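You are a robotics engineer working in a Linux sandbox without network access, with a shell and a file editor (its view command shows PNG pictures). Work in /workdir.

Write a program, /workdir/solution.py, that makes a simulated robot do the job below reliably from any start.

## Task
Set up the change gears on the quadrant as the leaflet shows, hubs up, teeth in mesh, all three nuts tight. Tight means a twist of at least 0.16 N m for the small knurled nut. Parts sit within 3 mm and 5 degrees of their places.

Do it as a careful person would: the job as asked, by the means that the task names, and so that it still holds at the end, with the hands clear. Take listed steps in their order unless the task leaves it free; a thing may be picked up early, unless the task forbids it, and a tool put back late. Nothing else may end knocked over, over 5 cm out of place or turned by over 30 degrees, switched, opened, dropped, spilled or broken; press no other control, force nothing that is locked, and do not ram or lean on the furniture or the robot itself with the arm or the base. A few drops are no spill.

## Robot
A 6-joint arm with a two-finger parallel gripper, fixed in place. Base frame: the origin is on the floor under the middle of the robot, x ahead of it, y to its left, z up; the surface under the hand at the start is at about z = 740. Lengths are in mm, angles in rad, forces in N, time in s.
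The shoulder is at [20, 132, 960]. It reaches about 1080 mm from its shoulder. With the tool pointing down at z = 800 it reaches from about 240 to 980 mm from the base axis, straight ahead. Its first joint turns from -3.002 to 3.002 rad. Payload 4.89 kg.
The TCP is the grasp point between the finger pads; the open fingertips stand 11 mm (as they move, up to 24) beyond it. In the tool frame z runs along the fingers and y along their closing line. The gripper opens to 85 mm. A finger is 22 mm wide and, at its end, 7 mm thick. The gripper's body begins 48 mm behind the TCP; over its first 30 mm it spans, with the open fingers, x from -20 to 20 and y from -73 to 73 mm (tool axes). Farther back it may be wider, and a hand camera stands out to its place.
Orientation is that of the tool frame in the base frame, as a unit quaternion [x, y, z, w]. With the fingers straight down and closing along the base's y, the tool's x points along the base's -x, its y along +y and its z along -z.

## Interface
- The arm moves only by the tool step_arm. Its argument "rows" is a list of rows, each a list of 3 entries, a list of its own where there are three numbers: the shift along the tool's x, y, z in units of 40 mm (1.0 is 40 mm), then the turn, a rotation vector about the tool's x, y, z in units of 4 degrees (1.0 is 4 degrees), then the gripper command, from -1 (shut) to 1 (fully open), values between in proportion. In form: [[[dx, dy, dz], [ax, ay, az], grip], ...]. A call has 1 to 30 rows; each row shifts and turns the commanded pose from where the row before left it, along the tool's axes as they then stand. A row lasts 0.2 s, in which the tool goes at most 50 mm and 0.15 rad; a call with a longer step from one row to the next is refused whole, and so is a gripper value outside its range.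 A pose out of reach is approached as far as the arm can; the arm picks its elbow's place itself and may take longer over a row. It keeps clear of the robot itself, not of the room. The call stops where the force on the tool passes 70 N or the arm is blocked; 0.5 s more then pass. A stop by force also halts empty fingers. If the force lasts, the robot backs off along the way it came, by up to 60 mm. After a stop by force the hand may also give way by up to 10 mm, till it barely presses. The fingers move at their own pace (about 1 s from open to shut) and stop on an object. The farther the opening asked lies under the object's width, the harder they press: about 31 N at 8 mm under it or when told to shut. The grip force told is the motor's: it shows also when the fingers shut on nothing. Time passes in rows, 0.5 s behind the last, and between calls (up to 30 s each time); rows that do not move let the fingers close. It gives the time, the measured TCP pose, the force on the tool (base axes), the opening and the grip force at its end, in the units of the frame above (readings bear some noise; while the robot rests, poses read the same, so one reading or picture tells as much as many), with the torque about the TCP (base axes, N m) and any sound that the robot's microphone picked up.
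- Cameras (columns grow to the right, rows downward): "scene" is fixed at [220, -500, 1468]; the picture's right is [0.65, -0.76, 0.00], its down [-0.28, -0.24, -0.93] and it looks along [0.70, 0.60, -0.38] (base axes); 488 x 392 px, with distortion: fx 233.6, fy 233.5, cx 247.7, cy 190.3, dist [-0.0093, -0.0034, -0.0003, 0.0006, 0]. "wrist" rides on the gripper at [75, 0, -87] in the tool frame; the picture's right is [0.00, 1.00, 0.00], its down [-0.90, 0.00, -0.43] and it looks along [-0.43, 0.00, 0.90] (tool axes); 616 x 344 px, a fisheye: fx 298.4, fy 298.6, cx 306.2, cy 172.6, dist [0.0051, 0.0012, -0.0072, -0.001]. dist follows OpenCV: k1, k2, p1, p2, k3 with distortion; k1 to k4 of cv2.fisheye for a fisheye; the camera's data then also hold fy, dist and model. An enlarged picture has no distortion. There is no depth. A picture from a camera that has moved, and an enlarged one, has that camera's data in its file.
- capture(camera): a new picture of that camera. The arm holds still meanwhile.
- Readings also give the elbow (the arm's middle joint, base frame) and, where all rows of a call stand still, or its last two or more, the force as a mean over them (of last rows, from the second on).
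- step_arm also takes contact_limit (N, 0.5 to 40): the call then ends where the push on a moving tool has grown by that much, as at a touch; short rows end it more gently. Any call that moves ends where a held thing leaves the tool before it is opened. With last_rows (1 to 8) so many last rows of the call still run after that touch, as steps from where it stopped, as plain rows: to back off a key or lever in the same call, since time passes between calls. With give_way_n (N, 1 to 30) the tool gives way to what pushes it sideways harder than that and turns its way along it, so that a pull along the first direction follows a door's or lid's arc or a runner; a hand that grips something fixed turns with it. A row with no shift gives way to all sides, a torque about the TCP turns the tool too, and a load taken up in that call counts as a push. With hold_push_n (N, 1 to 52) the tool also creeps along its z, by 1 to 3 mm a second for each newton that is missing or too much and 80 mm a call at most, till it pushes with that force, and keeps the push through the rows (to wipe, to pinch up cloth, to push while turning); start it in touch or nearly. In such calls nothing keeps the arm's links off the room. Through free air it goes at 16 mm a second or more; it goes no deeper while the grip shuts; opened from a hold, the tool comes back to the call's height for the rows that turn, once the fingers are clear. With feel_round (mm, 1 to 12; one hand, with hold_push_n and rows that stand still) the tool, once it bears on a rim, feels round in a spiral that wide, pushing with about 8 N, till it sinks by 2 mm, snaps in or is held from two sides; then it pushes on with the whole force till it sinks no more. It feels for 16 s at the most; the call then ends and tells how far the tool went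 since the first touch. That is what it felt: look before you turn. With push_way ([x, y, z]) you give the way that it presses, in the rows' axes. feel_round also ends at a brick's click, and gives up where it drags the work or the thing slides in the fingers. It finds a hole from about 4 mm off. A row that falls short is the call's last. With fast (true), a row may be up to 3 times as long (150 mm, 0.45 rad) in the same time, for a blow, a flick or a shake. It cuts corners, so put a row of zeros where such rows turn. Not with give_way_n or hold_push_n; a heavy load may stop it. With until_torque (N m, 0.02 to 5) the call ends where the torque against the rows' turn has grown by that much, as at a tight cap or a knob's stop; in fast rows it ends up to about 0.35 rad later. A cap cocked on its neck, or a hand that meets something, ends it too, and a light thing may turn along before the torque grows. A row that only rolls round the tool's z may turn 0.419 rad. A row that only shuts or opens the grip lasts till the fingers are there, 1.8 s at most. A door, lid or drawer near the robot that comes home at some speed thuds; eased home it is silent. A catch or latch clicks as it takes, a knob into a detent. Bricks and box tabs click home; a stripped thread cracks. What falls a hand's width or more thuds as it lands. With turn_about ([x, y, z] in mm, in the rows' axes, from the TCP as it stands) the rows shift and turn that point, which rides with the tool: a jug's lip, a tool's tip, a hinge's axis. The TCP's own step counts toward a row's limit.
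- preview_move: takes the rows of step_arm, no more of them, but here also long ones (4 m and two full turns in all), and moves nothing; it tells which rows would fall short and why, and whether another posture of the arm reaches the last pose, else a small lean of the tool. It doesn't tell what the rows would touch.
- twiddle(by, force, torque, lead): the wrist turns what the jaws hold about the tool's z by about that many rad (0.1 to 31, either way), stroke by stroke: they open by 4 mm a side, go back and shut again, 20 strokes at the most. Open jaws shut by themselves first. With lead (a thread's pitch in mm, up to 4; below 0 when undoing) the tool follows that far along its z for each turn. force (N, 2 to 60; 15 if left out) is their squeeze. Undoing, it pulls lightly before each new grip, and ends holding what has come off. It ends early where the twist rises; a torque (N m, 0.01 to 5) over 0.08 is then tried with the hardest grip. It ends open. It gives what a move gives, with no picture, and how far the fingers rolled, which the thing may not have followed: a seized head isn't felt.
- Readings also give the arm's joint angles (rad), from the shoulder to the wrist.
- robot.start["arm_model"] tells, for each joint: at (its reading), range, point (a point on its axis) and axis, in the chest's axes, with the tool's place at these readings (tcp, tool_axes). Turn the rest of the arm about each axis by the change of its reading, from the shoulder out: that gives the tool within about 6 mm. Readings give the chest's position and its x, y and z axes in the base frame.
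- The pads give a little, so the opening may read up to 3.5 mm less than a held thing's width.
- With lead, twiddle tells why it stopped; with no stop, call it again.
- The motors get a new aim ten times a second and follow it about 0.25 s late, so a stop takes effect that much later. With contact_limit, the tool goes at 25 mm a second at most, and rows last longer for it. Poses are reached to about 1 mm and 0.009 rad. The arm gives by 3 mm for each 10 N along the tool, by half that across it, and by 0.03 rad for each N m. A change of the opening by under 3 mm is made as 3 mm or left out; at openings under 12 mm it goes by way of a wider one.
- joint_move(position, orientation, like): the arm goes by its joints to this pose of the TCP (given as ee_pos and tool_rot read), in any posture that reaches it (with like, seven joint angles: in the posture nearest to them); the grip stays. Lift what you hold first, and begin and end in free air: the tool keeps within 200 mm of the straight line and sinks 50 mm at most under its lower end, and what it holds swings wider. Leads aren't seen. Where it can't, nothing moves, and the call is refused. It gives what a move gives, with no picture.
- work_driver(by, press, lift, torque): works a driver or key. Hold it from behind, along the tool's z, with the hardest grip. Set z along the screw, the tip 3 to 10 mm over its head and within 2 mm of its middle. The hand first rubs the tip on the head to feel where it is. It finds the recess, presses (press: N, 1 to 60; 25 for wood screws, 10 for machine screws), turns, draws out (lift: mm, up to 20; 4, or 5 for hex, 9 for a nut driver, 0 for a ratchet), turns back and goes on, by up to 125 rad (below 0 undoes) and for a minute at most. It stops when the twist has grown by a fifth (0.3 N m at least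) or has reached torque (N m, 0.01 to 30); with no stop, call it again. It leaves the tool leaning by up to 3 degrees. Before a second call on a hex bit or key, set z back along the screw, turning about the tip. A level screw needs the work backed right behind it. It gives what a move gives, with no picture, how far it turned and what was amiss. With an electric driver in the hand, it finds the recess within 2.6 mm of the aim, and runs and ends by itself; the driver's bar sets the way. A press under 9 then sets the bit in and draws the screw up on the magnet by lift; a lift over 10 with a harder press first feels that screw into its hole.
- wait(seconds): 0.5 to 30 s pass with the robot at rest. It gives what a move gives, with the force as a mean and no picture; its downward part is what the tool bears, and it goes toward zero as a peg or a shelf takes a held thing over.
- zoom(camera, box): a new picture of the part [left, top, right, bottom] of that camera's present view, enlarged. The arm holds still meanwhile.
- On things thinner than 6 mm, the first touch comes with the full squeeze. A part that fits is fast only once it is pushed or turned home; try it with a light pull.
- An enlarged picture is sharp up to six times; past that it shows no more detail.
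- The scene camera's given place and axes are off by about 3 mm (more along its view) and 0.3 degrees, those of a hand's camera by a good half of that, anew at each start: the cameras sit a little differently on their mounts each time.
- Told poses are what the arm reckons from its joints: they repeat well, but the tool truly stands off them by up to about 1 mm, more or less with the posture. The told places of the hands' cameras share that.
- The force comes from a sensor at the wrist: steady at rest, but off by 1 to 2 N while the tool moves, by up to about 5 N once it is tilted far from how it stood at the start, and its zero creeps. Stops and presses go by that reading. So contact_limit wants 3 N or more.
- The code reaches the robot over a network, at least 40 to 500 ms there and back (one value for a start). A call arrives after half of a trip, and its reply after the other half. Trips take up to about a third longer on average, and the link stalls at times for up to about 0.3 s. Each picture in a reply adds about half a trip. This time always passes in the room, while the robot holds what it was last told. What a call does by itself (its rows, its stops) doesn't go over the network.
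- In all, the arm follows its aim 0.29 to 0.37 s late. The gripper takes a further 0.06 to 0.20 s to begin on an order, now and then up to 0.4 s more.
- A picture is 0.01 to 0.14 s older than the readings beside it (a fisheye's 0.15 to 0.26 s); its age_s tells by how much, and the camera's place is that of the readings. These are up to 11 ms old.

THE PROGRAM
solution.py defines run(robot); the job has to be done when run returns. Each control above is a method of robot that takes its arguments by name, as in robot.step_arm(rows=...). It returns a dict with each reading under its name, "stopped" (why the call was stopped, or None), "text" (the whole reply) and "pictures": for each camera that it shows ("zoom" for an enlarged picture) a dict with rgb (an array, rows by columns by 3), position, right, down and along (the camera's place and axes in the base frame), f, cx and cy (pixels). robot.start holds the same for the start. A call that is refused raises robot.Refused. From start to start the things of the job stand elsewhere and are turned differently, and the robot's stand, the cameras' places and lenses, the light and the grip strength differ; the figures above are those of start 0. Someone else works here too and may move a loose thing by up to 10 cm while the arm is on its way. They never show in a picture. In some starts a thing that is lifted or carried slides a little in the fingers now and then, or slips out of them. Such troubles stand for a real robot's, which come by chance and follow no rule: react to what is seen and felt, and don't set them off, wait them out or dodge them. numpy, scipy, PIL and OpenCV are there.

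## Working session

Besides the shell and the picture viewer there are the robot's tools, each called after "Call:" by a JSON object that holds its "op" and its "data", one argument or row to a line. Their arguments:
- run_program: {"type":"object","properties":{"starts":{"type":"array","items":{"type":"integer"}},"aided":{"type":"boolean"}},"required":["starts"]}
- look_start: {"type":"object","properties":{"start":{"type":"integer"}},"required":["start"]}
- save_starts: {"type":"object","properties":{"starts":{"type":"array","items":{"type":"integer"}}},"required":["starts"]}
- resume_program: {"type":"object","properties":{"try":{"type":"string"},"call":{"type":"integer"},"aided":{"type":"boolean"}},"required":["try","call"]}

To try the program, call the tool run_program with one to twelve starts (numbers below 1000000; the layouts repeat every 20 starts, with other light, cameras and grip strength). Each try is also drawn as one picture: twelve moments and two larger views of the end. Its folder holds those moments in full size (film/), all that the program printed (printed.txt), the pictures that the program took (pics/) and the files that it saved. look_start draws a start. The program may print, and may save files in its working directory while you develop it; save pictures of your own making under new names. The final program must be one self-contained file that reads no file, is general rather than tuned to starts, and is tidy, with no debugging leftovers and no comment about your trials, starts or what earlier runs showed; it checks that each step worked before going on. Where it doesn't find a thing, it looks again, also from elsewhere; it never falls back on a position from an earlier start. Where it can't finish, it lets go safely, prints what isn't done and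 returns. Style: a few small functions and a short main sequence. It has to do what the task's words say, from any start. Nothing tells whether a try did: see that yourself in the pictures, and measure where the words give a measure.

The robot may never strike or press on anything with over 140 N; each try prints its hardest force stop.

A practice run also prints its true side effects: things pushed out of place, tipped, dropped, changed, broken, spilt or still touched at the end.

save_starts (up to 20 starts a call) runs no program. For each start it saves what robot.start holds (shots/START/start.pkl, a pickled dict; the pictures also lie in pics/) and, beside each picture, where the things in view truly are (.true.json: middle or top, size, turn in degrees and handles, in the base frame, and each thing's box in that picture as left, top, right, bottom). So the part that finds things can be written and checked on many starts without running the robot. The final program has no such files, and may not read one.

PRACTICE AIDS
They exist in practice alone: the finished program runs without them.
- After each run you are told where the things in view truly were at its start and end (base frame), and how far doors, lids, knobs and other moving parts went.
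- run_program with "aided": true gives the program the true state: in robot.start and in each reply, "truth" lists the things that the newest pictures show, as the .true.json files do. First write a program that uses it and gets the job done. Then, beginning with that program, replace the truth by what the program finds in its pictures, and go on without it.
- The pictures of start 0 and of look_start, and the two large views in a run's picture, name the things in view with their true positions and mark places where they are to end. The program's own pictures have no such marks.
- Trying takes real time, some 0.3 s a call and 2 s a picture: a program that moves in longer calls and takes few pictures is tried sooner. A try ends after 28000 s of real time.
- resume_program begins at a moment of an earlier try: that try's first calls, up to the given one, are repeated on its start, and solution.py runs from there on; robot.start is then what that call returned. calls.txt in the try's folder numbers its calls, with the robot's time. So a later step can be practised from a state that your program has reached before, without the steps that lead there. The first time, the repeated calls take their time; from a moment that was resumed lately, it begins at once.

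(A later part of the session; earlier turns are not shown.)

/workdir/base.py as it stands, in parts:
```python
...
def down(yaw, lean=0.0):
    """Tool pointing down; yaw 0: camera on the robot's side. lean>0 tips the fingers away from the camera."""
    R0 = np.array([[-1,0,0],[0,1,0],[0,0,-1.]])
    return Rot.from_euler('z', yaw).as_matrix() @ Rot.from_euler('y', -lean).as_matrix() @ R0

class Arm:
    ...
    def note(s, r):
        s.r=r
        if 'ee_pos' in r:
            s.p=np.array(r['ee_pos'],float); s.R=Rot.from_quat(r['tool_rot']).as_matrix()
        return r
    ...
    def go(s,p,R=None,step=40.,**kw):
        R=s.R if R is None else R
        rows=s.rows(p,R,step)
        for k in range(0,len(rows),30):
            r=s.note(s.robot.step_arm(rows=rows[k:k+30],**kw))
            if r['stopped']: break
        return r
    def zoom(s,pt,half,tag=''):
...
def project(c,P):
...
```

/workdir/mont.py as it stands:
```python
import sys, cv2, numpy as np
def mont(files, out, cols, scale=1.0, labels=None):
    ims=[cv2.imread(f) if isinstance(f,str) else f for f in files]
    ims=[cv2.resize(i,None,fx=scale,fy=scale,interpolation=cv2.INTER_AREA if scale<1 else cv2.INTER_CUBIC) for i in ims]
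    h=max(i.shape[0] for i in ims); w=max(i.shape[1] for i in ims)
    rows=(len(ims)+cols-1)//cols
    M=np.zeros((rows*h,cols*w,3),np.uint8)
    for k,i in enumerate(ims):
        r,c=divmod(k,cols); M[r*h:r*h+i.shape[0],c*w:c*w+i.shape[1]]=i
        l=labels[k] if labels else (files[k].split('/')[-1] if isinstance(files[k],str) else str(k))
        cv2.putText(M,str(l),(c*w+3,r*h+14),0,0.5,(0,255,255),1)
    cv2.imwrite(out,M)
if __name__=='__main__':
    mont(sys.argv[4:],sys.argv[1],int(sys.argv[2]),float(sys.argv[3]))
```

View /workdir/v/a.png

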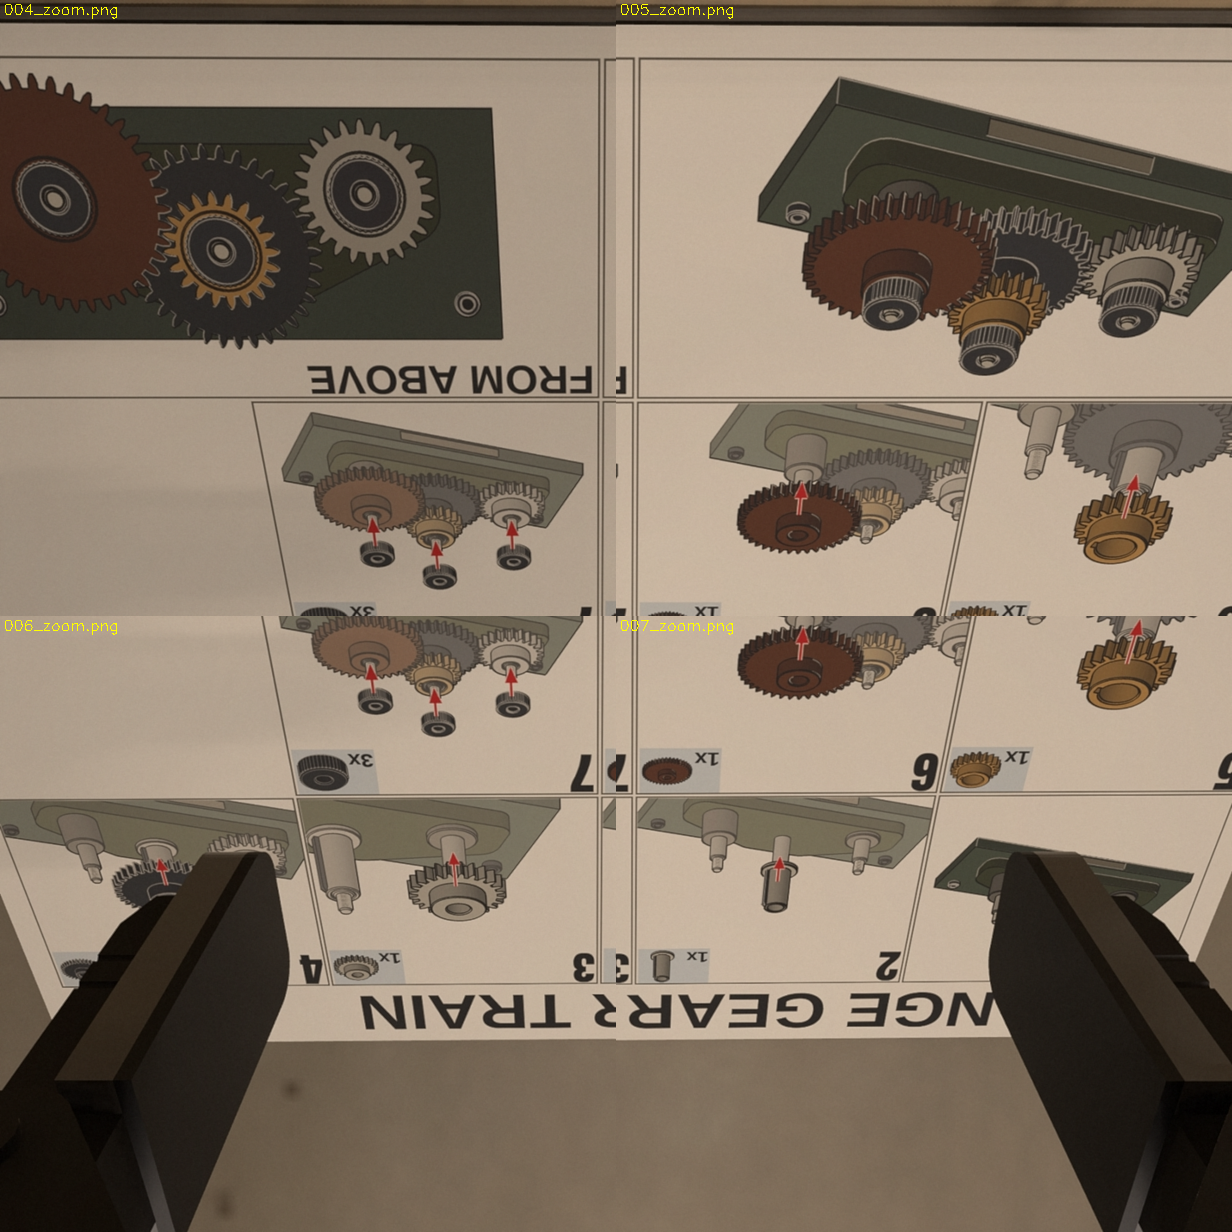

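View /workdir/v/b.png

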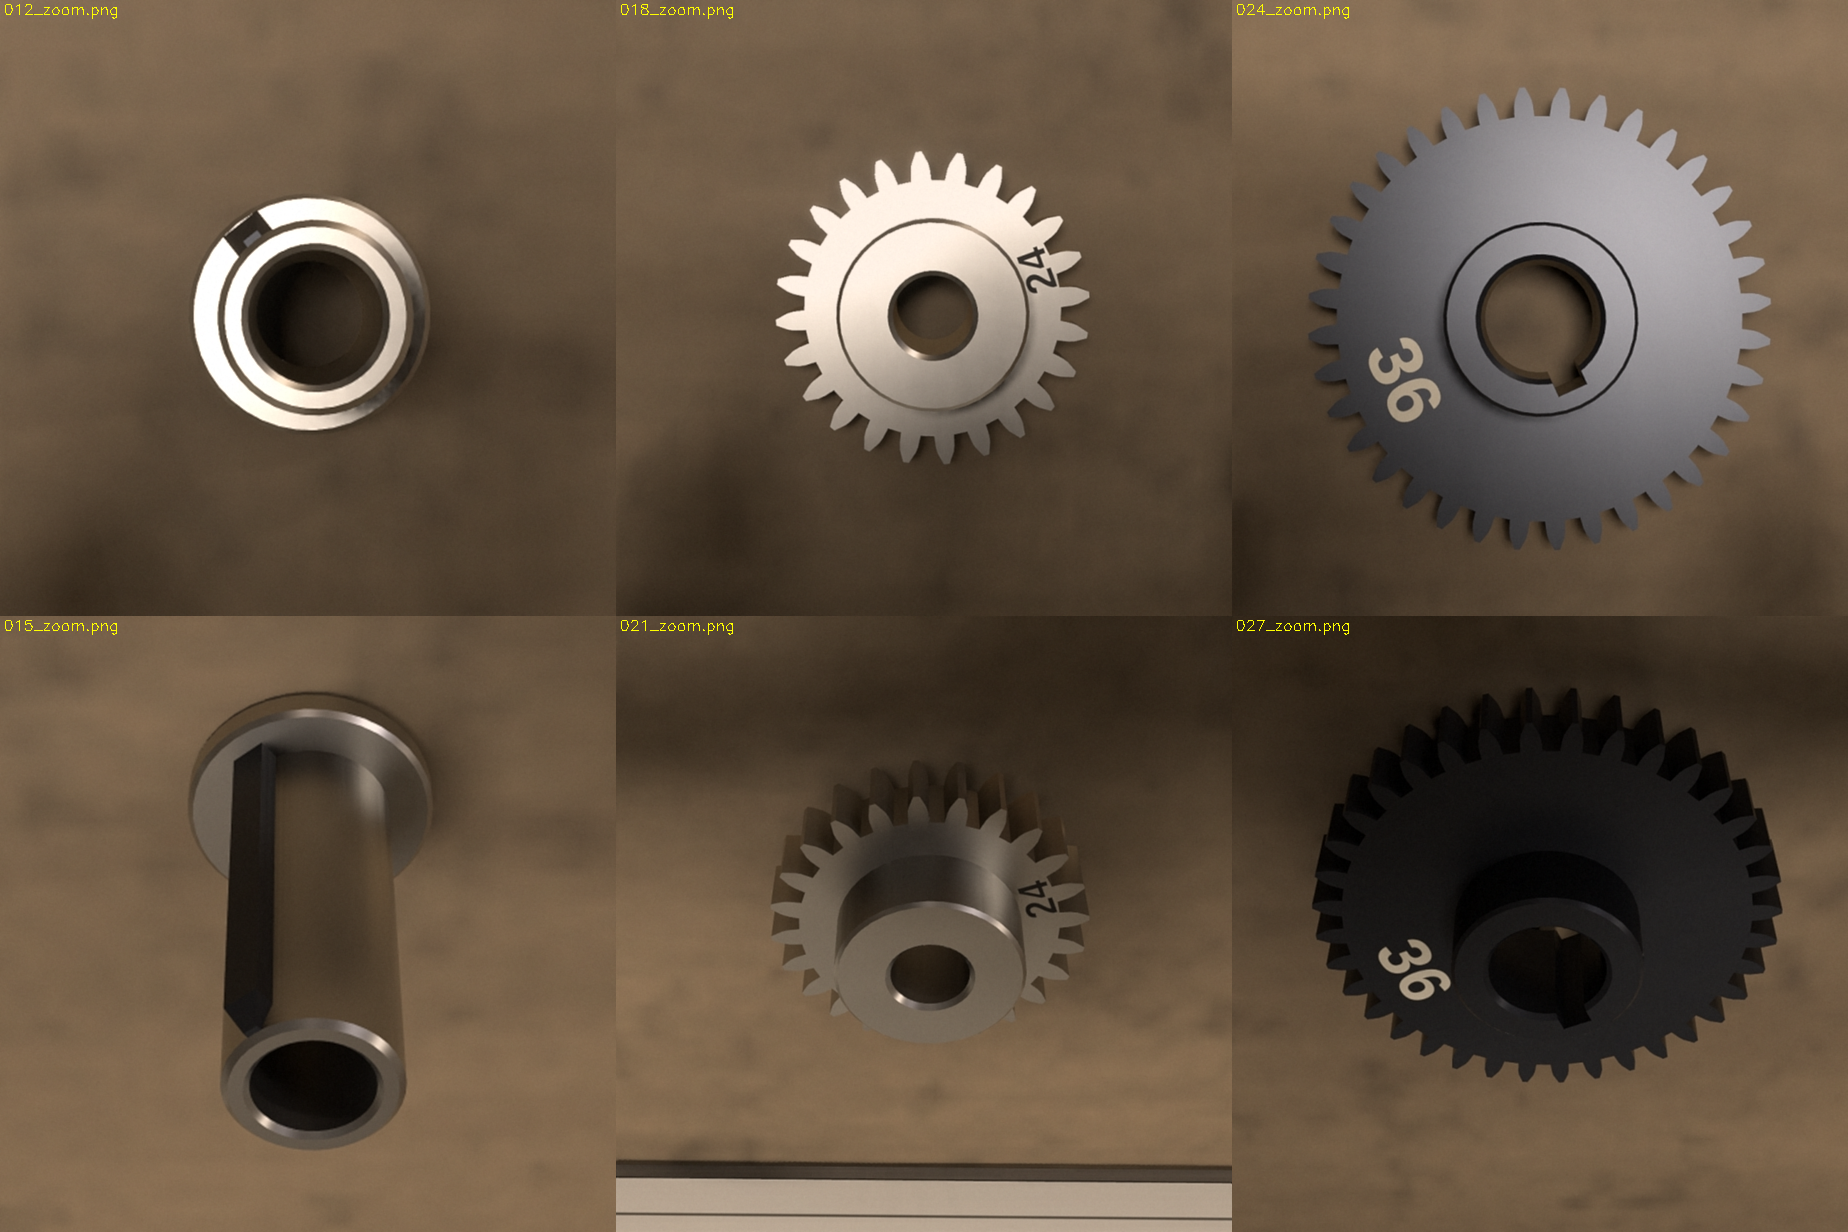

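View /workdir/v/c.png

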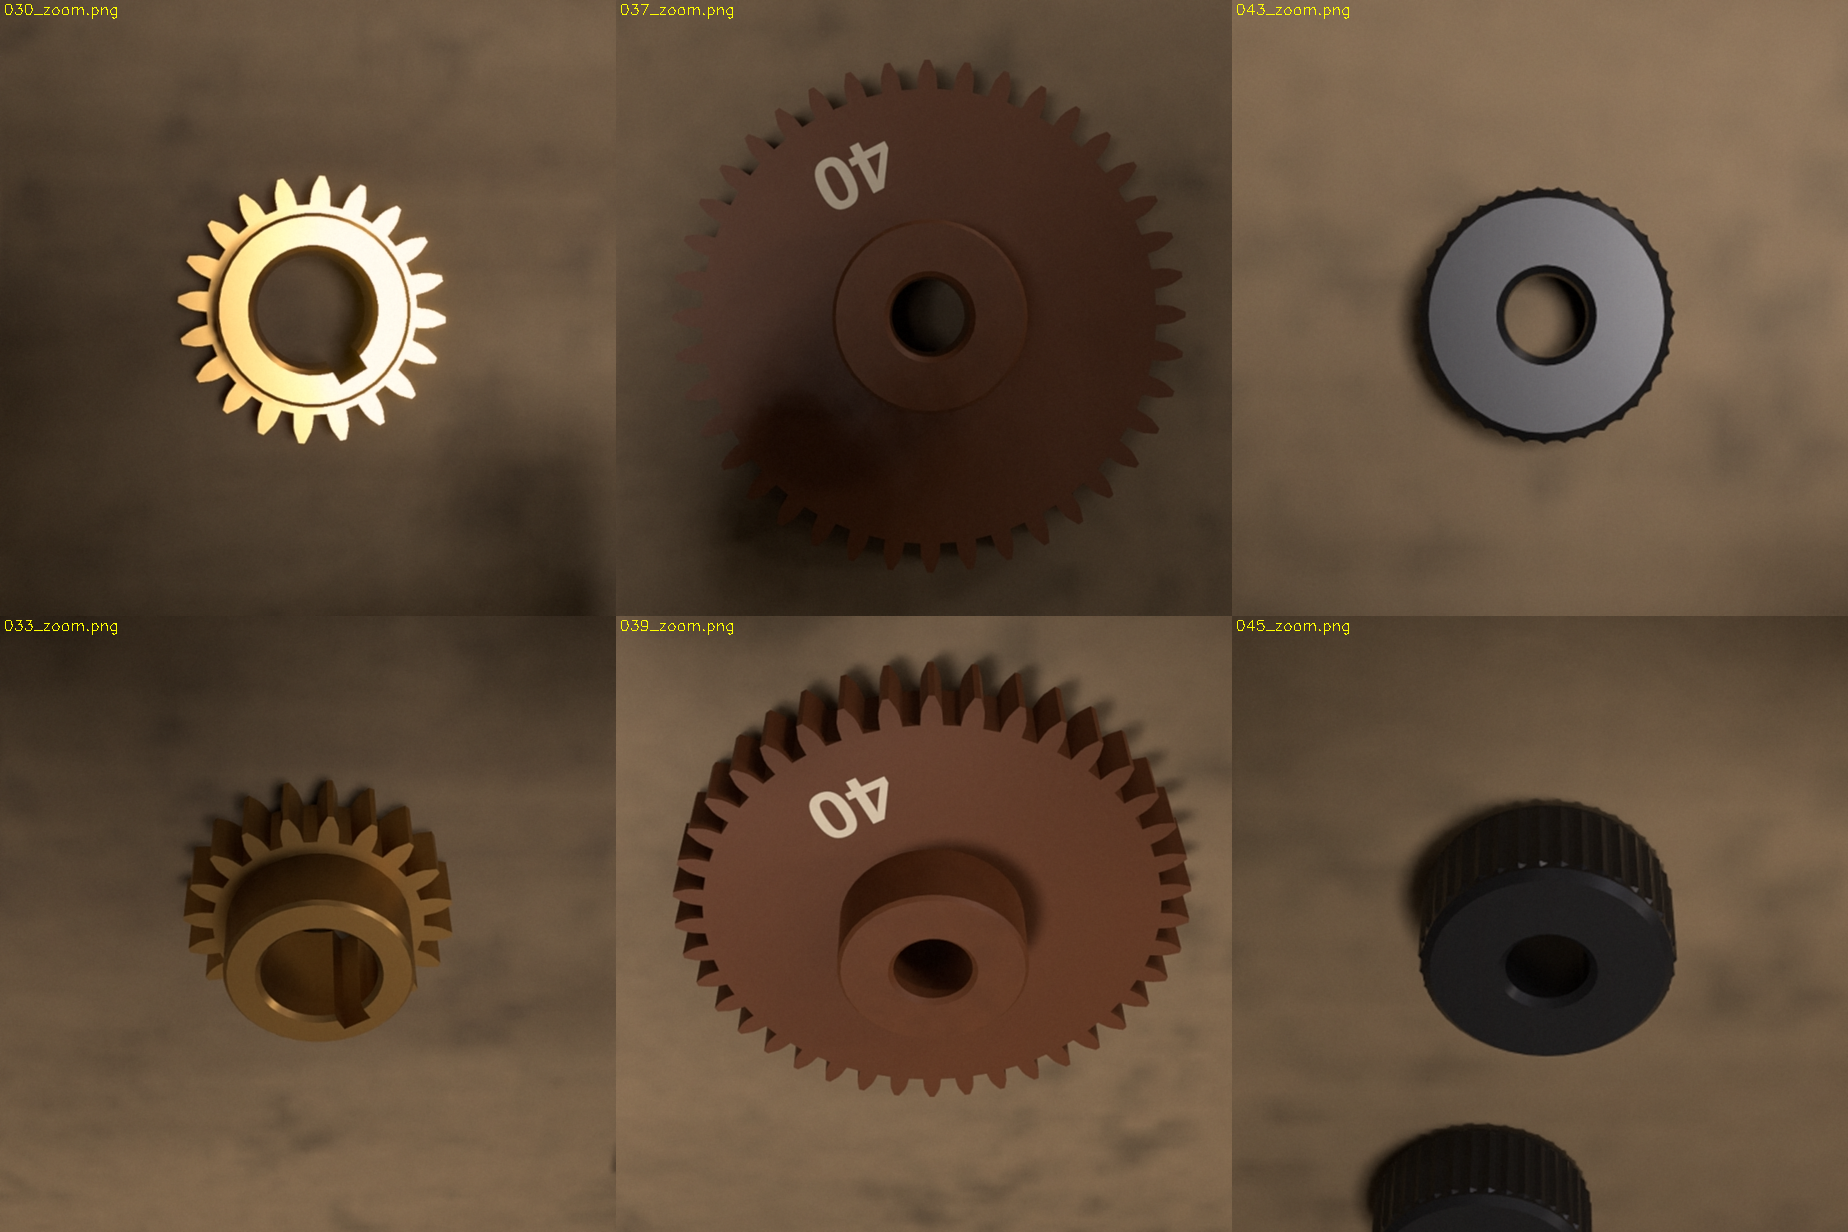

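View /workdir/v/d.png

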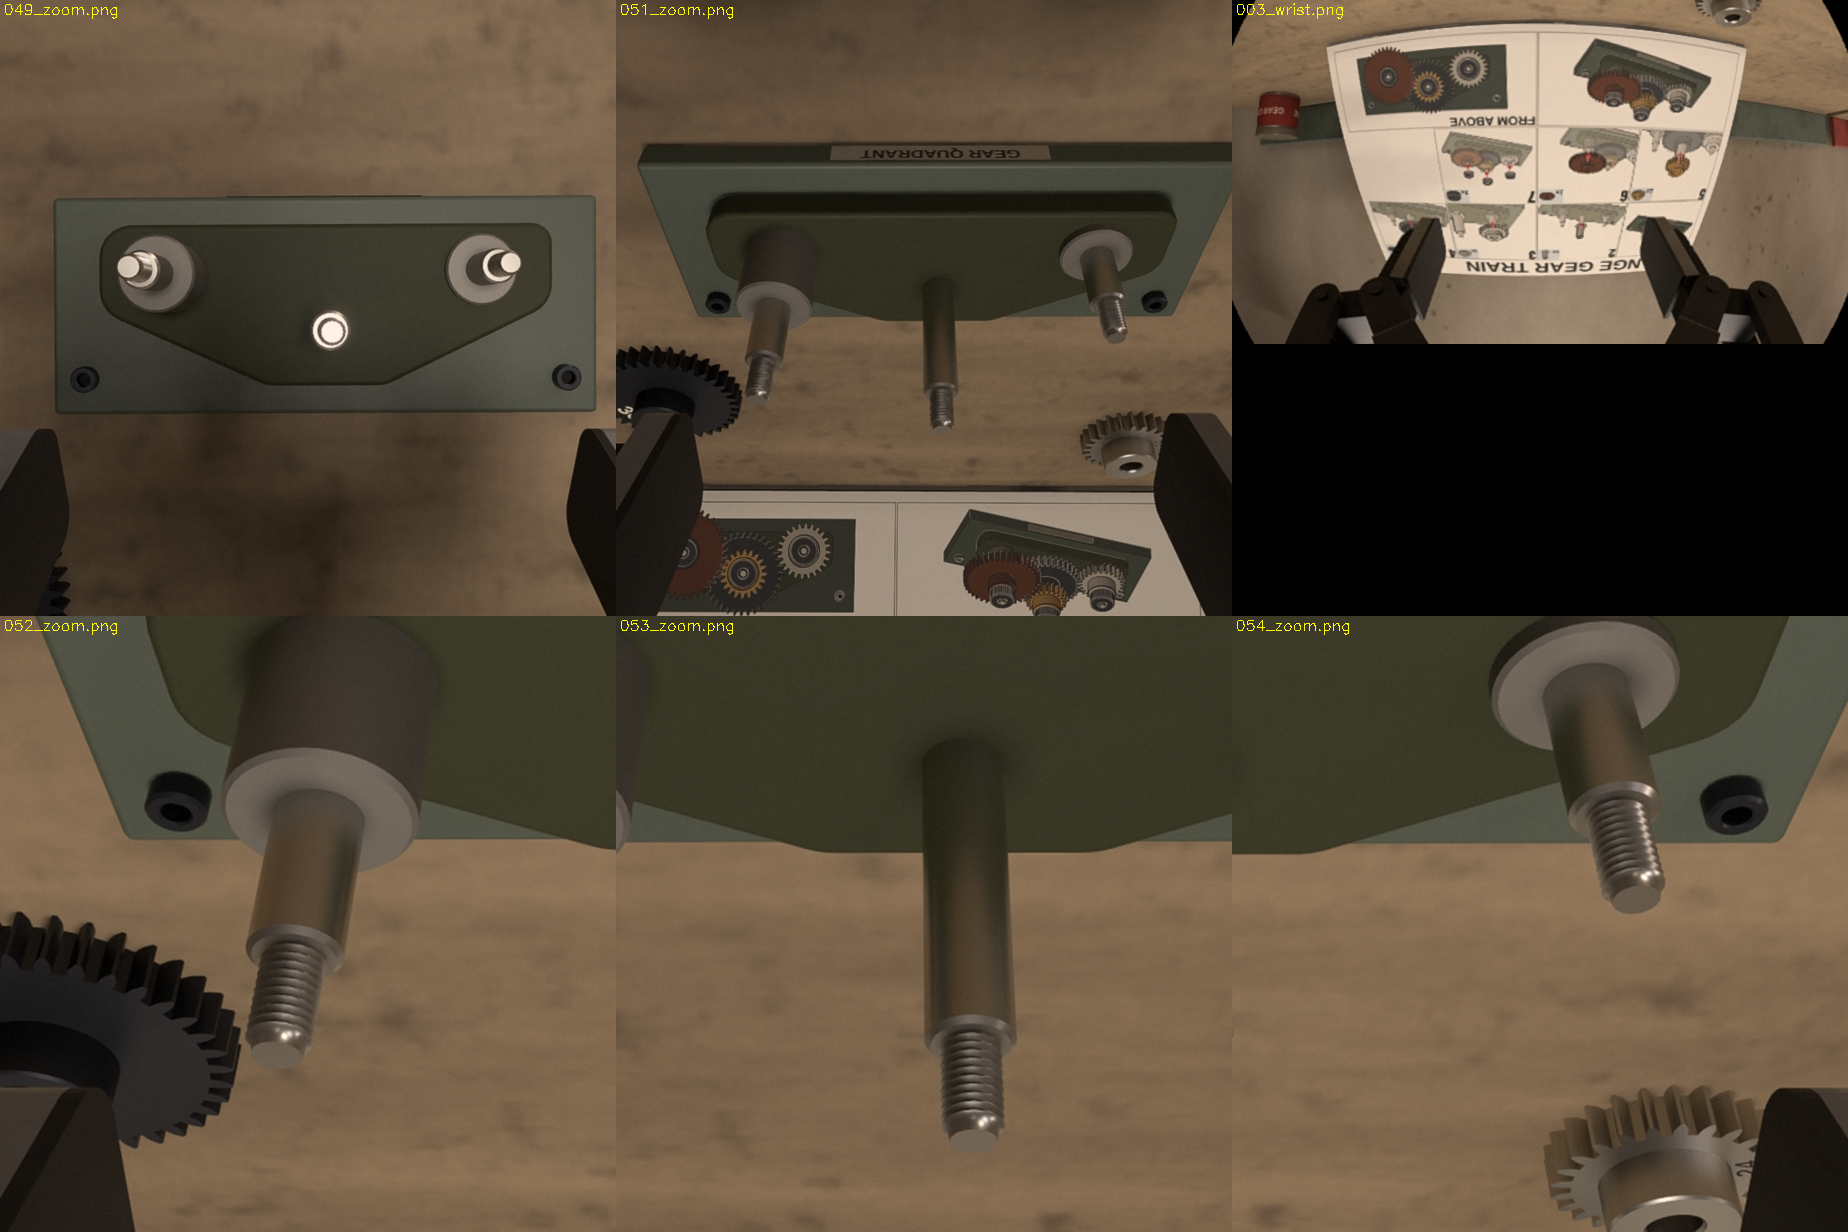

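```bash
cd /workdir; cat > tri.py <<'EOF'
import pickle,numpy as np,cv2
from base import *
L=pickle.load(open('runs/003_start0/log.pkl','rb'))
def ray(c,u,v):
    d=c['along']+c['right']*(u-c['cx'])/c['f']+c['down']*(v-c['cy'])/c['f']; return d/np.linalg.norm(d)
def tri(obs):
    A=np.zeros((3,3));b=np.zeros(3)
    for k,u,v in obs:
        c=L[k][1]; d=ray(c,u,v); M=np.eye(3)-np.outer(d,d); A+=M; b+=M@c['position']
    P=np.linalg.solve(A,b)
    return P.round(2),[ (project(L[k][1],P)-[u,v]).round(1) for k,u,v in obs]
if __name__=='__main__':
    print([(i,l[0]) for i,l in enumerate(L)])
    print('topB',tri([(12,330,330),(15,973-616,1139-616)]))
    print('topC',tri([(12,128,267),(14,278,1054-616)]))
    print('topA',tri([(12,510,263),(16,1634-1232,899-616)]))
    print('collA',tri([(12,480,269),(16,1585-1232,690-616)]))
    print('collC',tri([(12,157,272),(14,320,810-616)]))
    print('corner',tri([(12,55,199),(13,639-616,166)]))
    print('corner',tri([(12,56,413),(13,696-616,317)]))
    print('corner',tri([(12,595,409),(13,1176-616,316)]))
    print('screw',tri([(12,84,380),(14,176,812-616)]))
    print('screw',tri([(12,568,377),(16,1737-1232,815-616)]))
    print('q',tri([(12,270,384),(15,825-616,852-616)]))
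    print('steel hub',tri([(2,933-616,315),(3,930-616,976-616)]))
    print('steel tooth',tri([(2,919-616,152),(3,917-616,797-616)]))
    print('brown hub',tri([(8,931-616,316),(9,933-616,969-616)]))
    print('brown tooth',tri([(8,927-616,61),(9,931-616,697-616)]))
    print('sleeve',tri([(0,315,317),(1,313,1085-616)]))
    print('sleeve fl',tri([(0,311,314),(1,311,808-616)]))
    for l in L: print(l[1]['f'],l[1]['position'],l[1]['rgb'].shape)
EOF
python3 tri.py; ls runs/003_start0
```

```text
[(0, 'keyed sleeve'), (1, 'keyed sleeve'), (2, 'bright steel gear'), (3, 'bright steel gear'), (4, 'black keyed gear'), (5, 'black keyed gear'), (6, 'bronze keyed gear'), (7, 'bronze keyed gear'), (8, 'brown fibre gear'), (9, 'brown fibre gear'), (10, 'small knurled nut'), (11, 'small knurled nut'), (12, 'q'), (13, 'q'), (14, 'q'), (15, 'q'), (16, 'q')]
topB (array([590.82, 311.42, 826.96]), [array([ 0., -0.]), array([-0.,  0.])])
topC (array([572.64, 253.93, 826.87]), [array([-2.1, -0.3]), array([ 5. , -0.7])])
topA (array([570.8 , 368.5 , 804.55]), [array([-0.7,  0.1]), array([1.8, 0.1])])
collA (array([570.48, 368.42, 767.43]), [array([ 0., -0.]), array([-0. , -0.1])])
collC (array([572.  , 254.15, 789.34]), [array([-2.9, -0.3]), array([ 7.3, -0.6])])
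corner (array([541.61, 207.9 , 752.31]), [array([-1.6, -0.4]), array([ 1.8, -0.1])])
corner (array([624.05, 206.79, 752.19]), [array([-3.9, -0.4]), array([ 3.3, -0.4])])
corner (array([623.81, 416.52, 752.5 ]), [array([ 0.9, -0.1]), array([-0.8, -0.1])])
screw (array([610.99, 219.48, 756.82]), [array([-2.9, -0.3]), array([ 6.8, -0.8])])
screw (array([611.09, 404.09, 756.63]), [array([-0.5,  0.1]), array([1.3, 0. ])])
q (array([612.37, 290.75, 763.45]), [array([-1.8, -0. ]), array([ 4.3, -0.1])])
steel hub (array([749.45, 426.38, 762.4 ]), [array([ 0.2, -0. ]), array([-0.2,  0. ])])
steel tooth (array([723.79, 424.3 , 750.66]), [array([ 0.5, -0. ]), array([-0.4,  0. ])])
brown hub (array([442.25, 612.39, 760.72]), [array([0.1, 0. ]), array([-0.1,  0. ])])
brown tooth (array([400.39, 612.01, 749.03]), [array([0.3, 0. ]), array([-0.3,  0. ])])
sleeve (array([558.1 , 531.4 , 787.03]), [array([-0.8, -0. ]), array([0.6, 0. ])])
sleeve fl (array([558.17, 531.52, 742.15]), [array([-1.4, -0. ]), array([1.3, 0. ])])
1821.4 [556.5 528.9 955.6] (616, 616, 3)
1881.0 [427.1 529.7 916.2] (616, 616, 3)
1162.6 [731.5 426.  941.8] (616, 616, 3)
1236.6 [617.9 424.2 903.8] (616, 616, 3)
1164.5 [697.3 166.7 940.4] (616, 616, 3)
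1236.6 [566.6 168.6 903.1] (616, 616, 3)
1172.5 [547.5 140.4 941.7] (616, 616, 3)
1236.6 [417.9 140.9 903.8] (616, 616, 3)
1163.5 [440.1 609.6 940.6] (616, 616, 3)
1235.5 [311.  609.6 904.6] (616, 616, 3)
1802.3 [653.1  39.1 937.7] (616, 616, 3)
1901.8 [520.7  38.1 898.2] (616, 616, 3)
721.9 [ 585.4  303.9 1030.6] (616, 616, 3)
653.7 [400.3 302.9 934.1] (616, 616, 3)
1685.5 [400.3 303.  934.1] (616, 616, 3)
1719.2 [399.6 303.6 934.3] (616, 616, 3)
1671.2 [399.6 303.6 934.3] (616, 616, 3)
calls.txt
film
film.png
log.pkl
pics
printed.txt
solution.py
```

```bash
cd /workdir; cat base.py > solution.py; cat >> solution.py <<'EOF'

def still(a,n=2,**kw):
    return a.note(a.robot.step_arm(rows=[[[0,0,0],[0,0,0],a.grip]]*n,**kw))
def st(a,tag):
    r=a.r; print(tag,r['t'],a.p,np.degrees(Rot.from_matrix(down(0).T@a.R).as_rotvec()).round(2),r['wrist_force'],r['ft_torque'],r['gripper_width'],r['grasp_force'],r['stopped'])
def run(robot):
    a=Arm(robot)
    P=np.array([480,400,800.])
    a.go(P,down(0)); st(a,'go')
    still(a); st(a,'still')
    still(a); st(a,'still')
    a.note(robot.wait(seconds=1)); st(a,'wait')
    for k in range(4):
        a.go(P,down(0)); st(a,'corr')
    for k in range(6):
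        a.note(robot.step_arm(rows=[[[0.2/40,0,0],[0,0,0],a.grip]])); st(a,'+0.2')
    for k in range(6):
        a.note(robot.step_arm(rows=[[[-0.2/40,0,0],[0,0,0],a.grip]])); st(a,'-0.2')
    for k in range(4):
        a.note(robot.step_arm(rows=[[[0,0,0],[0,0,0.05],a.grip]])); st(a,'+0.2deg')
    for w in (85,70,50,40,30,26,18,0):
        a.go([480,400,775],down(0))
        a.grip=w/42.5-1; still(a,1); st(a,'grip %d'%w)
        r=a.go([480,400,745],down(0),step=2,contact_limit=4); st(a,'touch')
        still(a); st(a,'still')
    print(r['text'])
    a.go([480,400,800],down(0)); a.grip=1
    Q=np.array([585,311,780.])
    for yaw,lean,dist in [(0,0,260),(0,-20,260),(0,25,240),(90,0,240),(-90,0,240),(50,20,240),(-50,20,240),(150,-10,260),(-140,-10,260),(0,0,180)]:
        R=down(np.radians(yaw),np.radians(lean))
        along=R@np.array([-0.43,0,0.90]); along/=np.linalg.norm(along)
        p=Q-along*dist-R@np.array([75,0,-87.])
        a.go([*a.p[:2],940])
        if abs(yaw)>100: a.go([*p[:2],940],down(0))
        a.go([*p[:2],940],R)
        a.go(p,R); still(a,3); st(a,'view')
        a.zoom(Q,115,'q')
        for s in ([570.5,368.5,785],[590.5,311.5,795],[572,254,805]):
            a.zoom(s,45,'s')
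        if abs(yaw)>100: a.go([*p[:2],940],down(0))
    pickle.dump(a.log,open('log.pkl','wb'))
EOF
```

```text
(no output)
```

Call:
{"op": "run_program", "data": {
  "starts": [0]
}}

```text
start 0: the program ran to its end; ended at 154 s after 141 calls; force stops 0; side effects: none; picture: runs/004_start0/film.png
truly, at the start (base frame, mm): keyed sleeve middle [557.0, 531.0, 764.0], turned -141.0 degrees; bright steel gear middle [748.0, 425.0, 751.0], turned -160.0 degrees; black keyed gear middle [697.0, 169.0, 751.0], turned 24.0 degrees; bronze keyed gear middle [548.0, 142.0, 751.0], turned 32.0 degrees; brown fibre gear middle [441.0, 611.0, 751.0], turned -63.0 degrees; small knurled nut middle [474.0, 113.0, 746.0], turned -73.0 degrees; small knurled nut middle [699.0, 31.0, 746.0], turned -20.0 degrees; small knurled nut middle [651.0, 39.0, 746.0], turned 99.0 degrees
truly, at the end (base frame, mm): keyed sleeve middle [557.0, 531.0, 764.0], turned -141.0 degrees; bright steel gear middle [748.0, 425.0, 751.0], turned -160.0 degrees; black keyed gear middle [697.0, 169.0, 751.0], turned 24.0 degrees; bronze keyed gear middle [548.0, 142.0, 751.0], turned 32.0 degrees; brown fibre gear middle [441.0, 611.0, 751.0], turned -63.0 degrees; small knurled nut middle [474.0, 113.0, 746.0], turned -73.0 degrees; small knurled nut middle [699.0, 31.0, 746.0], turned -20.0 degrees; small knurled nut middle [651.0, 39.0, 746.0], turned 99.0 degrees; leaflet middle [914.0, 287.0, 873.0], turned -91.0 degrees
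 60.5 [479.4 400.7 775.5] [0.23 0.23 0.  ] [0.1, 0.3, -0.2] [-0.04, -0.01, 0.01] 18.2 0.1 None
touch 62.7 [479.6 400.7 764.1] [0.23 0.23 0.  ] [-0.1, 0.0, 0.7] [-0.01, -0.02, 0.02] 18.2 0.1 stopped in row 8: the force on the tool changed by as much as was asked; the commanded pose now lies on the row's line, as far along as the tool got
still 63.8 [479.6 400.7 764.1] [0.23 0.23 0.  ] [-0.2, 0.1, 0.2] [-0.02, -0.02, 0.03] 18.2 0.1 None
grip 0 65.9 [480.1 399.8 774.6] [-0.11 -0.11  0.  ] [-0.2, -0.5, -0.1] [0.06, -0.04, 0.0] 0.0 22.4 None
touch 68.0 [480.2 399.7 763.7] [-0.11 -0.11  0.  ] [-0.3, 0.2, 0.5] [-0.03, -0.07, 0.01] 0.0 22.7 stopped in row 8: the force on the tool changed by as much as was asked; the commanded pose now lies on the row's line, as far along as the tool got
still 69.1 [480.2 399.7 763.8] [-0.11 -0.11  0.  ] [-0.6, 0.1, 0.4] [-0.03, -0.08, 0.0] 0.0 22.4 None
t: 68.0
ee_pos: [480.2, 399.7, 763.7]
tool_rot: [0.0, 1.0, 0.001, 0.001]
wrist_force: [-0.3, 0.2, 0.5]
ft_torque: [-0.03, -0.07, 0.01]
gripper_width: 0.0
grasp_force: 22.7
joint angles: [0.527, 0.565, 0.0, 1.93, 2.499, 1.571, 0.527]
elbow: [253.0, 121.0, 1319.0]
joints allow a turn about the tool's z of: [2.443, -3.491]
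chest position: [-0.0, 0.1, 959.7]
chest axes: [[1.0, 0.0, 0.0], [0.0, 1.0, 0.0], [0.0, 0.0, 1.0]]
stopped in row 8: the force on the tool changed by as much as was asked; the commanded pose now lies on the row's line, as far along as the tool got
view 75.2 [547.9 311.1 927.9] [ 0.    0.11 -0.11] [-0.3, 0.0, 0.1] [0.01, -0.06, 0.02] 85.1 0.0 None
view 80.0 [600.8 311.  932.3] [ 0.23 20.15  0.  ] [-1.8, -0.6, 0.3] [0.09, -0.27, -0.01] 85.1 0.1 None
view 85.7 [505.  310.9 885.3] [ -0.12 -25.18   0.  ] [1.4, 0.9, -0.6] [-0.12, 0.13, -0.05] 85.1 0.0 None
view 92.9 [584.5 282.5 909.7] [ -0.13  -0.25 -89.84] [-0.5, 0.4, 0.4] [-0.04, -0.08, 0.03] 85.1 0.0 None
view 102.5 [584.8 339.5 909.2] [-0.38 -0.13 89.59] [-0.3, 0.1, -0.2] [-0.01, -0.05, 0.02] 85.1 0.0 None
view 111.1 [538.9 256.2 892. ] [ -8.68 -18.55 -49.6 ] [0.5, 0.0, 0.0] [0.0, 0.05, 0.02] 85.1 0.0 None
view 118.7 [539.4 365.6 891.8] [  8.2  -18.78  49.44] [0.1, 1.0, 0.2] [-0.14, 0.01, -0.04] 85.1 0.1 None
view 129.8 [594.7 305.6 932.2] [  12.9     3.42 -149.63] [0.2, 0.4, 0.1] [-0.05, 0.01, 0.01] 85.1 0.0 None
view 144.1 [593.5 317.9 932.1] [-12.23   4.18 139.63] [0.1, 0.3, 0.0] [-0.05, 0.01, -0.01] 85.1 0.1 None
view 153.8 [582.3 311.2 855.8] [ 0.11  0.   -0.11] [0.3, 0.0, 0.1] [-0.01, 0.04, 0.02] 85.1 0.2 None
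```

```bash
cd /workdir; head -50 runs/004_start0/printed.txt | cut -c1-130
```

```text
go 2.5 [480.5 400.  800. ] [0.11 0.   0.  ] [-0.3, -0.2, 0.0] [0.03, -0.04, 0.02] 85.1 0.0 None
still 3.5 [480.7 399.7 799.9] [0. 0. 0.] [-0.1, -0.3, 0.2] [0.04, -0.01, 0.02] 85.1 0.1 None
still 4.6 [480.7 399.7 799.9] [0. 0. 0.] [0.0, -0.3, 0.3] [0.05, 0.0, 0.02] 85.1 0.2 None
wait 6.2 [480.7 399.7 799.9] [0. 0. 0.] [0.1, -0.4, 0.2] [0.07, 0.01, 0.02] 85.1 0.0 None
corr 7.1 [480.  400.5 800. ] [0. 0. 0.] [0.0, -0.5, 0.4] [0.06, 0.0, 0.01] 85.1 0.0 None
corr 8.0 [479.9 399.  799.9] [0. 0. 0.] [0.2, -0.4, 0.0] [0.06, 0.02, 0.02] 85.1 0.0 None
corr 8.8 [479.9 400.4 799.8] [0. 0. 0.] [-0.3, -0.4, 0.2] [0.06, -0.05, 0.01] 85.1 0.0 None
corr 9.8 [480.  400.4 799.9] [0. 0. 0.] [-0.2, -0.5, 0.1] [0.07, -0.04, 0.01] 85.1 0.1 None
+0.2 10.6 [480.  400.4 799.9] [0. 0. 0.] [-0.4, -0.5, 0.0] [0.07, -0.07, 0.01] 85.1 0.0 None
+0.2 11.5 [480.  400.4 799.9] [0. 0. 0.] [-0.1, -0.6, 0.0] [0.08, -0.03, 0.01] 85.1 0.1 None
+0.2 12.4 [479.1 399.8 800. ] [ 0.   -0.11  0.  ] [-0.1, -0.3, -0.1] [0.04, -0.02, 0.0] 85.1 0.1 None
+0.2 13.3 [479.1 399.9 799.9] [0. 0. 0.] [-0.2, -0.7, -0.1] [0.1, -0.03, 0.01] 85.1 0.1 None
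+0.2 14.1 [479.1 399.9 799.9] [0. 0. 0.] [-0.4, -0.4, 0.0] [0.07, -0.07, 0.0] 85.1 0.1 None
+0.2 15.0 [479.1 399.8 799.9] [0. 0. 0.] [0.1, -0.5, -0.3] [0.06, 0.01, 0.01] 85.1 0.2 None
-0.2 15.9 [479.1 399.9 799.9] [0. 0. 0.] [-0.3, -0.4, 0.0] [0.06, -0.04, 0.01] 85.1 0.1 None
-0.2 16.8 [479.1 399.9 799.9] [0. 0. 0.] [-0.1, -0.2, -0.2] [0.03, -0.02, 0.01] 85.1 0.0 None
-0.2 17.6 [479.1 399.9 799.9] [0. 0. 0.] [-0.1, -0.3, 0.0] [0.04, -0.02, 0.01] 85.1 0.1 None
-0.2 18.5 [479.1 399.8 799.9] [0. 0. 0.] [-0.1, -0.1, 0.2] [0.02, -0.02, 0.0] 85.1 0.1 None
-0.2 19.4 [479.8 400.4 800. ] [0. 0. 0.] [-0.4, -0.3, -0.2] [0.03, -0.06, 0.01] 85.1 0.0 None
-0.2 20.3 [479.9 400.4 800. ] [0. 0. 0.] [-0.4, -0.5, 0.0] [0.07, -0.06, 0.01] 85.1 0.2 None
+0.2deg 21.2 [479.9 400.4 800. ] [0. 0. 0.] [-0.1, -0.4, 0.0] [0.04, -0.02, 0.01] 85.1 0.1 None
+0.2deg 22.0 [479.8 400.4 800. ] [0.   0.   0.46] [-0.1, 0.0, 0.3] [0.0, -0.01, 0.01] 85.1 0.1 None
+0.2deg 22.9 [479.8 400.4 800. ] [0.   0.   0.46] [-0.2, -0.1, 0.0] [0.01, -0.03, 0.02] 85.1 0.0 None
+0.2deg 23.8 [479.9 400.4 800. ] [0.   0.   0.46] [-0.1, -0.1, 0.2] [0.0, -0.01, 0.01] 85.1 0.0 None
grip 85 25.5 [479.9 399.6 775.7] [0.   0.   0.46] [-0.4, 0.3, 0.3] [-0.04, -0.07, 0.02] 85.1 0.1 None
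touch 29.2 [480.3 399.2 750.7] [0. 0. 0.] [-0.1, 0.2, 0.9] [0.0, -0.04, 0.0] 85.1 0.3 stopped in row 16: the force on the tool cha
still 30.3 [480.2 399.2 750.7] [0. 0. 0.] [0.0, 0.0, 0.6] [0.03, -0.01, 0.01] 85.1 0.0 None
grip 70 32.5 [480.3 400.8 775. ] [ 0.   -0.11  0.  ] [0.0, 0.2, -0.5] [-0.01, 0.01, 0.01] 70.4 0.1 None
touch 35.5 [479.6 399.5 756. ] [0. 0. 0.] [0.3, 0.0, 0.1] [-0.01, 0.05, 0.02] 70.4 0.3 stopped in row 12: the force on the tool ch
still 36.5 [479.6 399.5 756. ] [ 0.   -0.11  0.  ] [0.3, -0.1, 0.1] [0.01, 0.04, 0.02] 70.4 0.0 None
grip 50 38.7 [480.6 400.3 775.1] [-0.11 -0.11  0.  ] [0.0, -0.1, -0.1] [0.02, -0.01, 0.0] 50.6 0.0 None
touch 41.3 [480.8 400.3 761. ] [0.23 0.34 0.  ] [-0.3, -0.2, 0.9] [0.01, -0.05, 0.02] 50.6 0.1 stopped in row 10: the force on the
still 42.3 [480.8 400.4 761. ] [0.23 0.34 0.  ] [0.2, -0.3, 0.8] [0.04, 0.0, 0.02] 50.6 0.0 None
grip 40 44.3 [479.7 399.5 774.4] [-0.11 -0.11  0.  ] [0.0, 0.3, -0.1] [-0.04, -0.01, -0.01] 40.3 0.1 None
touch 46.7 [479.5 399.5 762.4] [-0.11 -0.11  0.  ] [-0.2, 0.2, 0.4] [-0.02, -0.07, 0.02] 40.3 0.1 stopped in row 9: the force on t
still 47.7 [479.5 399.5 762.4] [-0.11 -0.11  0.  ] [-0.6, 0.4, 0.6] [-0.07, -0.08, 0.02] 40.3 0.1 None
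grip 30 49.7 [480.  399.8 774.5] [0.23 0.23 0.  ] [-0.6, -0.3, -0.5] [0.03, -0.1, 0.01] 30.4 0.0 None
touch 51.9 [480.1 399.9 763.4] [-0.11 -0.11  0.  ] [-0.5, 0.3, 0.7] [-0.05, -0.09, 0.03] 30.4 0.1 stopped in row 8: the force on t
still 52.9 [480.1 399.8 763.5] [-0.11 -0.11  0.  ] [-0.4, 0.0, 0.1] [-0.01, -0.05, 0.02] 30.4 0.0 None
grip 26 54.9 [480.  399.9 775.2] [-0.11 -0.11  0.  ] [0.4, 0.1, -0.1] [-0.01, 0.04, 0.0] 26.2 0.0 None
touch 57.1 [480.3 399.8 763.5] [-0.11 -0.11  0.  ] [-0.3, 0.4, 1.1] [-0.07, -0.04, 0.02] 26.2 0.1 stopped in row 8: the force on t
still 58.2 [480.3 399.8 763.6] [-0.11 -0.11  0.  ] [-0.5, 0.3, 0.4] [-0.05, -0.09, 0.01] 26.2 0.2 None
grip 18 60.5 [479.4 400.7 775.5] [0.23 0.23 0.  ] [0.1, 0.3, -0.2] [-0.04, -0.01, 0.01] 18.2 0.1 None
touch 62.7 [479.6 400.7 764.1] [0.23 0.23 0.  ] [-0.1, 0.0, 0.7] [-0.01, -0.02, 0.02] 18.2 0.1 stopped in row 8: the force on the 
still 63.8 [479.6 400.7 764.1] [0.23 0.23 0.  ] [-0.2, 0.1, 0.2] [-0.02, -0.02, 0.03] 18.2 0.1 None
grip 0 65.9 [480.1 399.8 774.6] [-0.11 -0.11  0.  ] [-0.2, -0.5, -0.1] [0.06, -0.04, 0.0] 0.0 22.4 None
touch 68.0 [480.2 399.7 763.7] [-0.11 -0.11  0.  ] [-0.3, 0.2, 0.5] [-0.03, -0.07, 0.01] 0.0 22.7 stopped in row 8: the force on t
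still 69.1 [480.2 399.7 763.8] [-0.11 -0.11  0.  ] [-0.6, 0.1, 0.4] [-0.03, -0.08, 0.0] 0.0 22.4 None
t: 68.0
ee_pos: [480.2, 399.7, 763.7]
```

```bash
cd /workdir; python3 - <<'EOF'
import pickle,cv2
from mont import mont
L=pickle.load(open('runs/004_start0/log.pkl','rb'))
mont([L[i][1]['rgb'][...,::-1].copy() for i in range(0,40,4)],'v/a.png',4,0.75)
EOF
```

```text
(no output)
```

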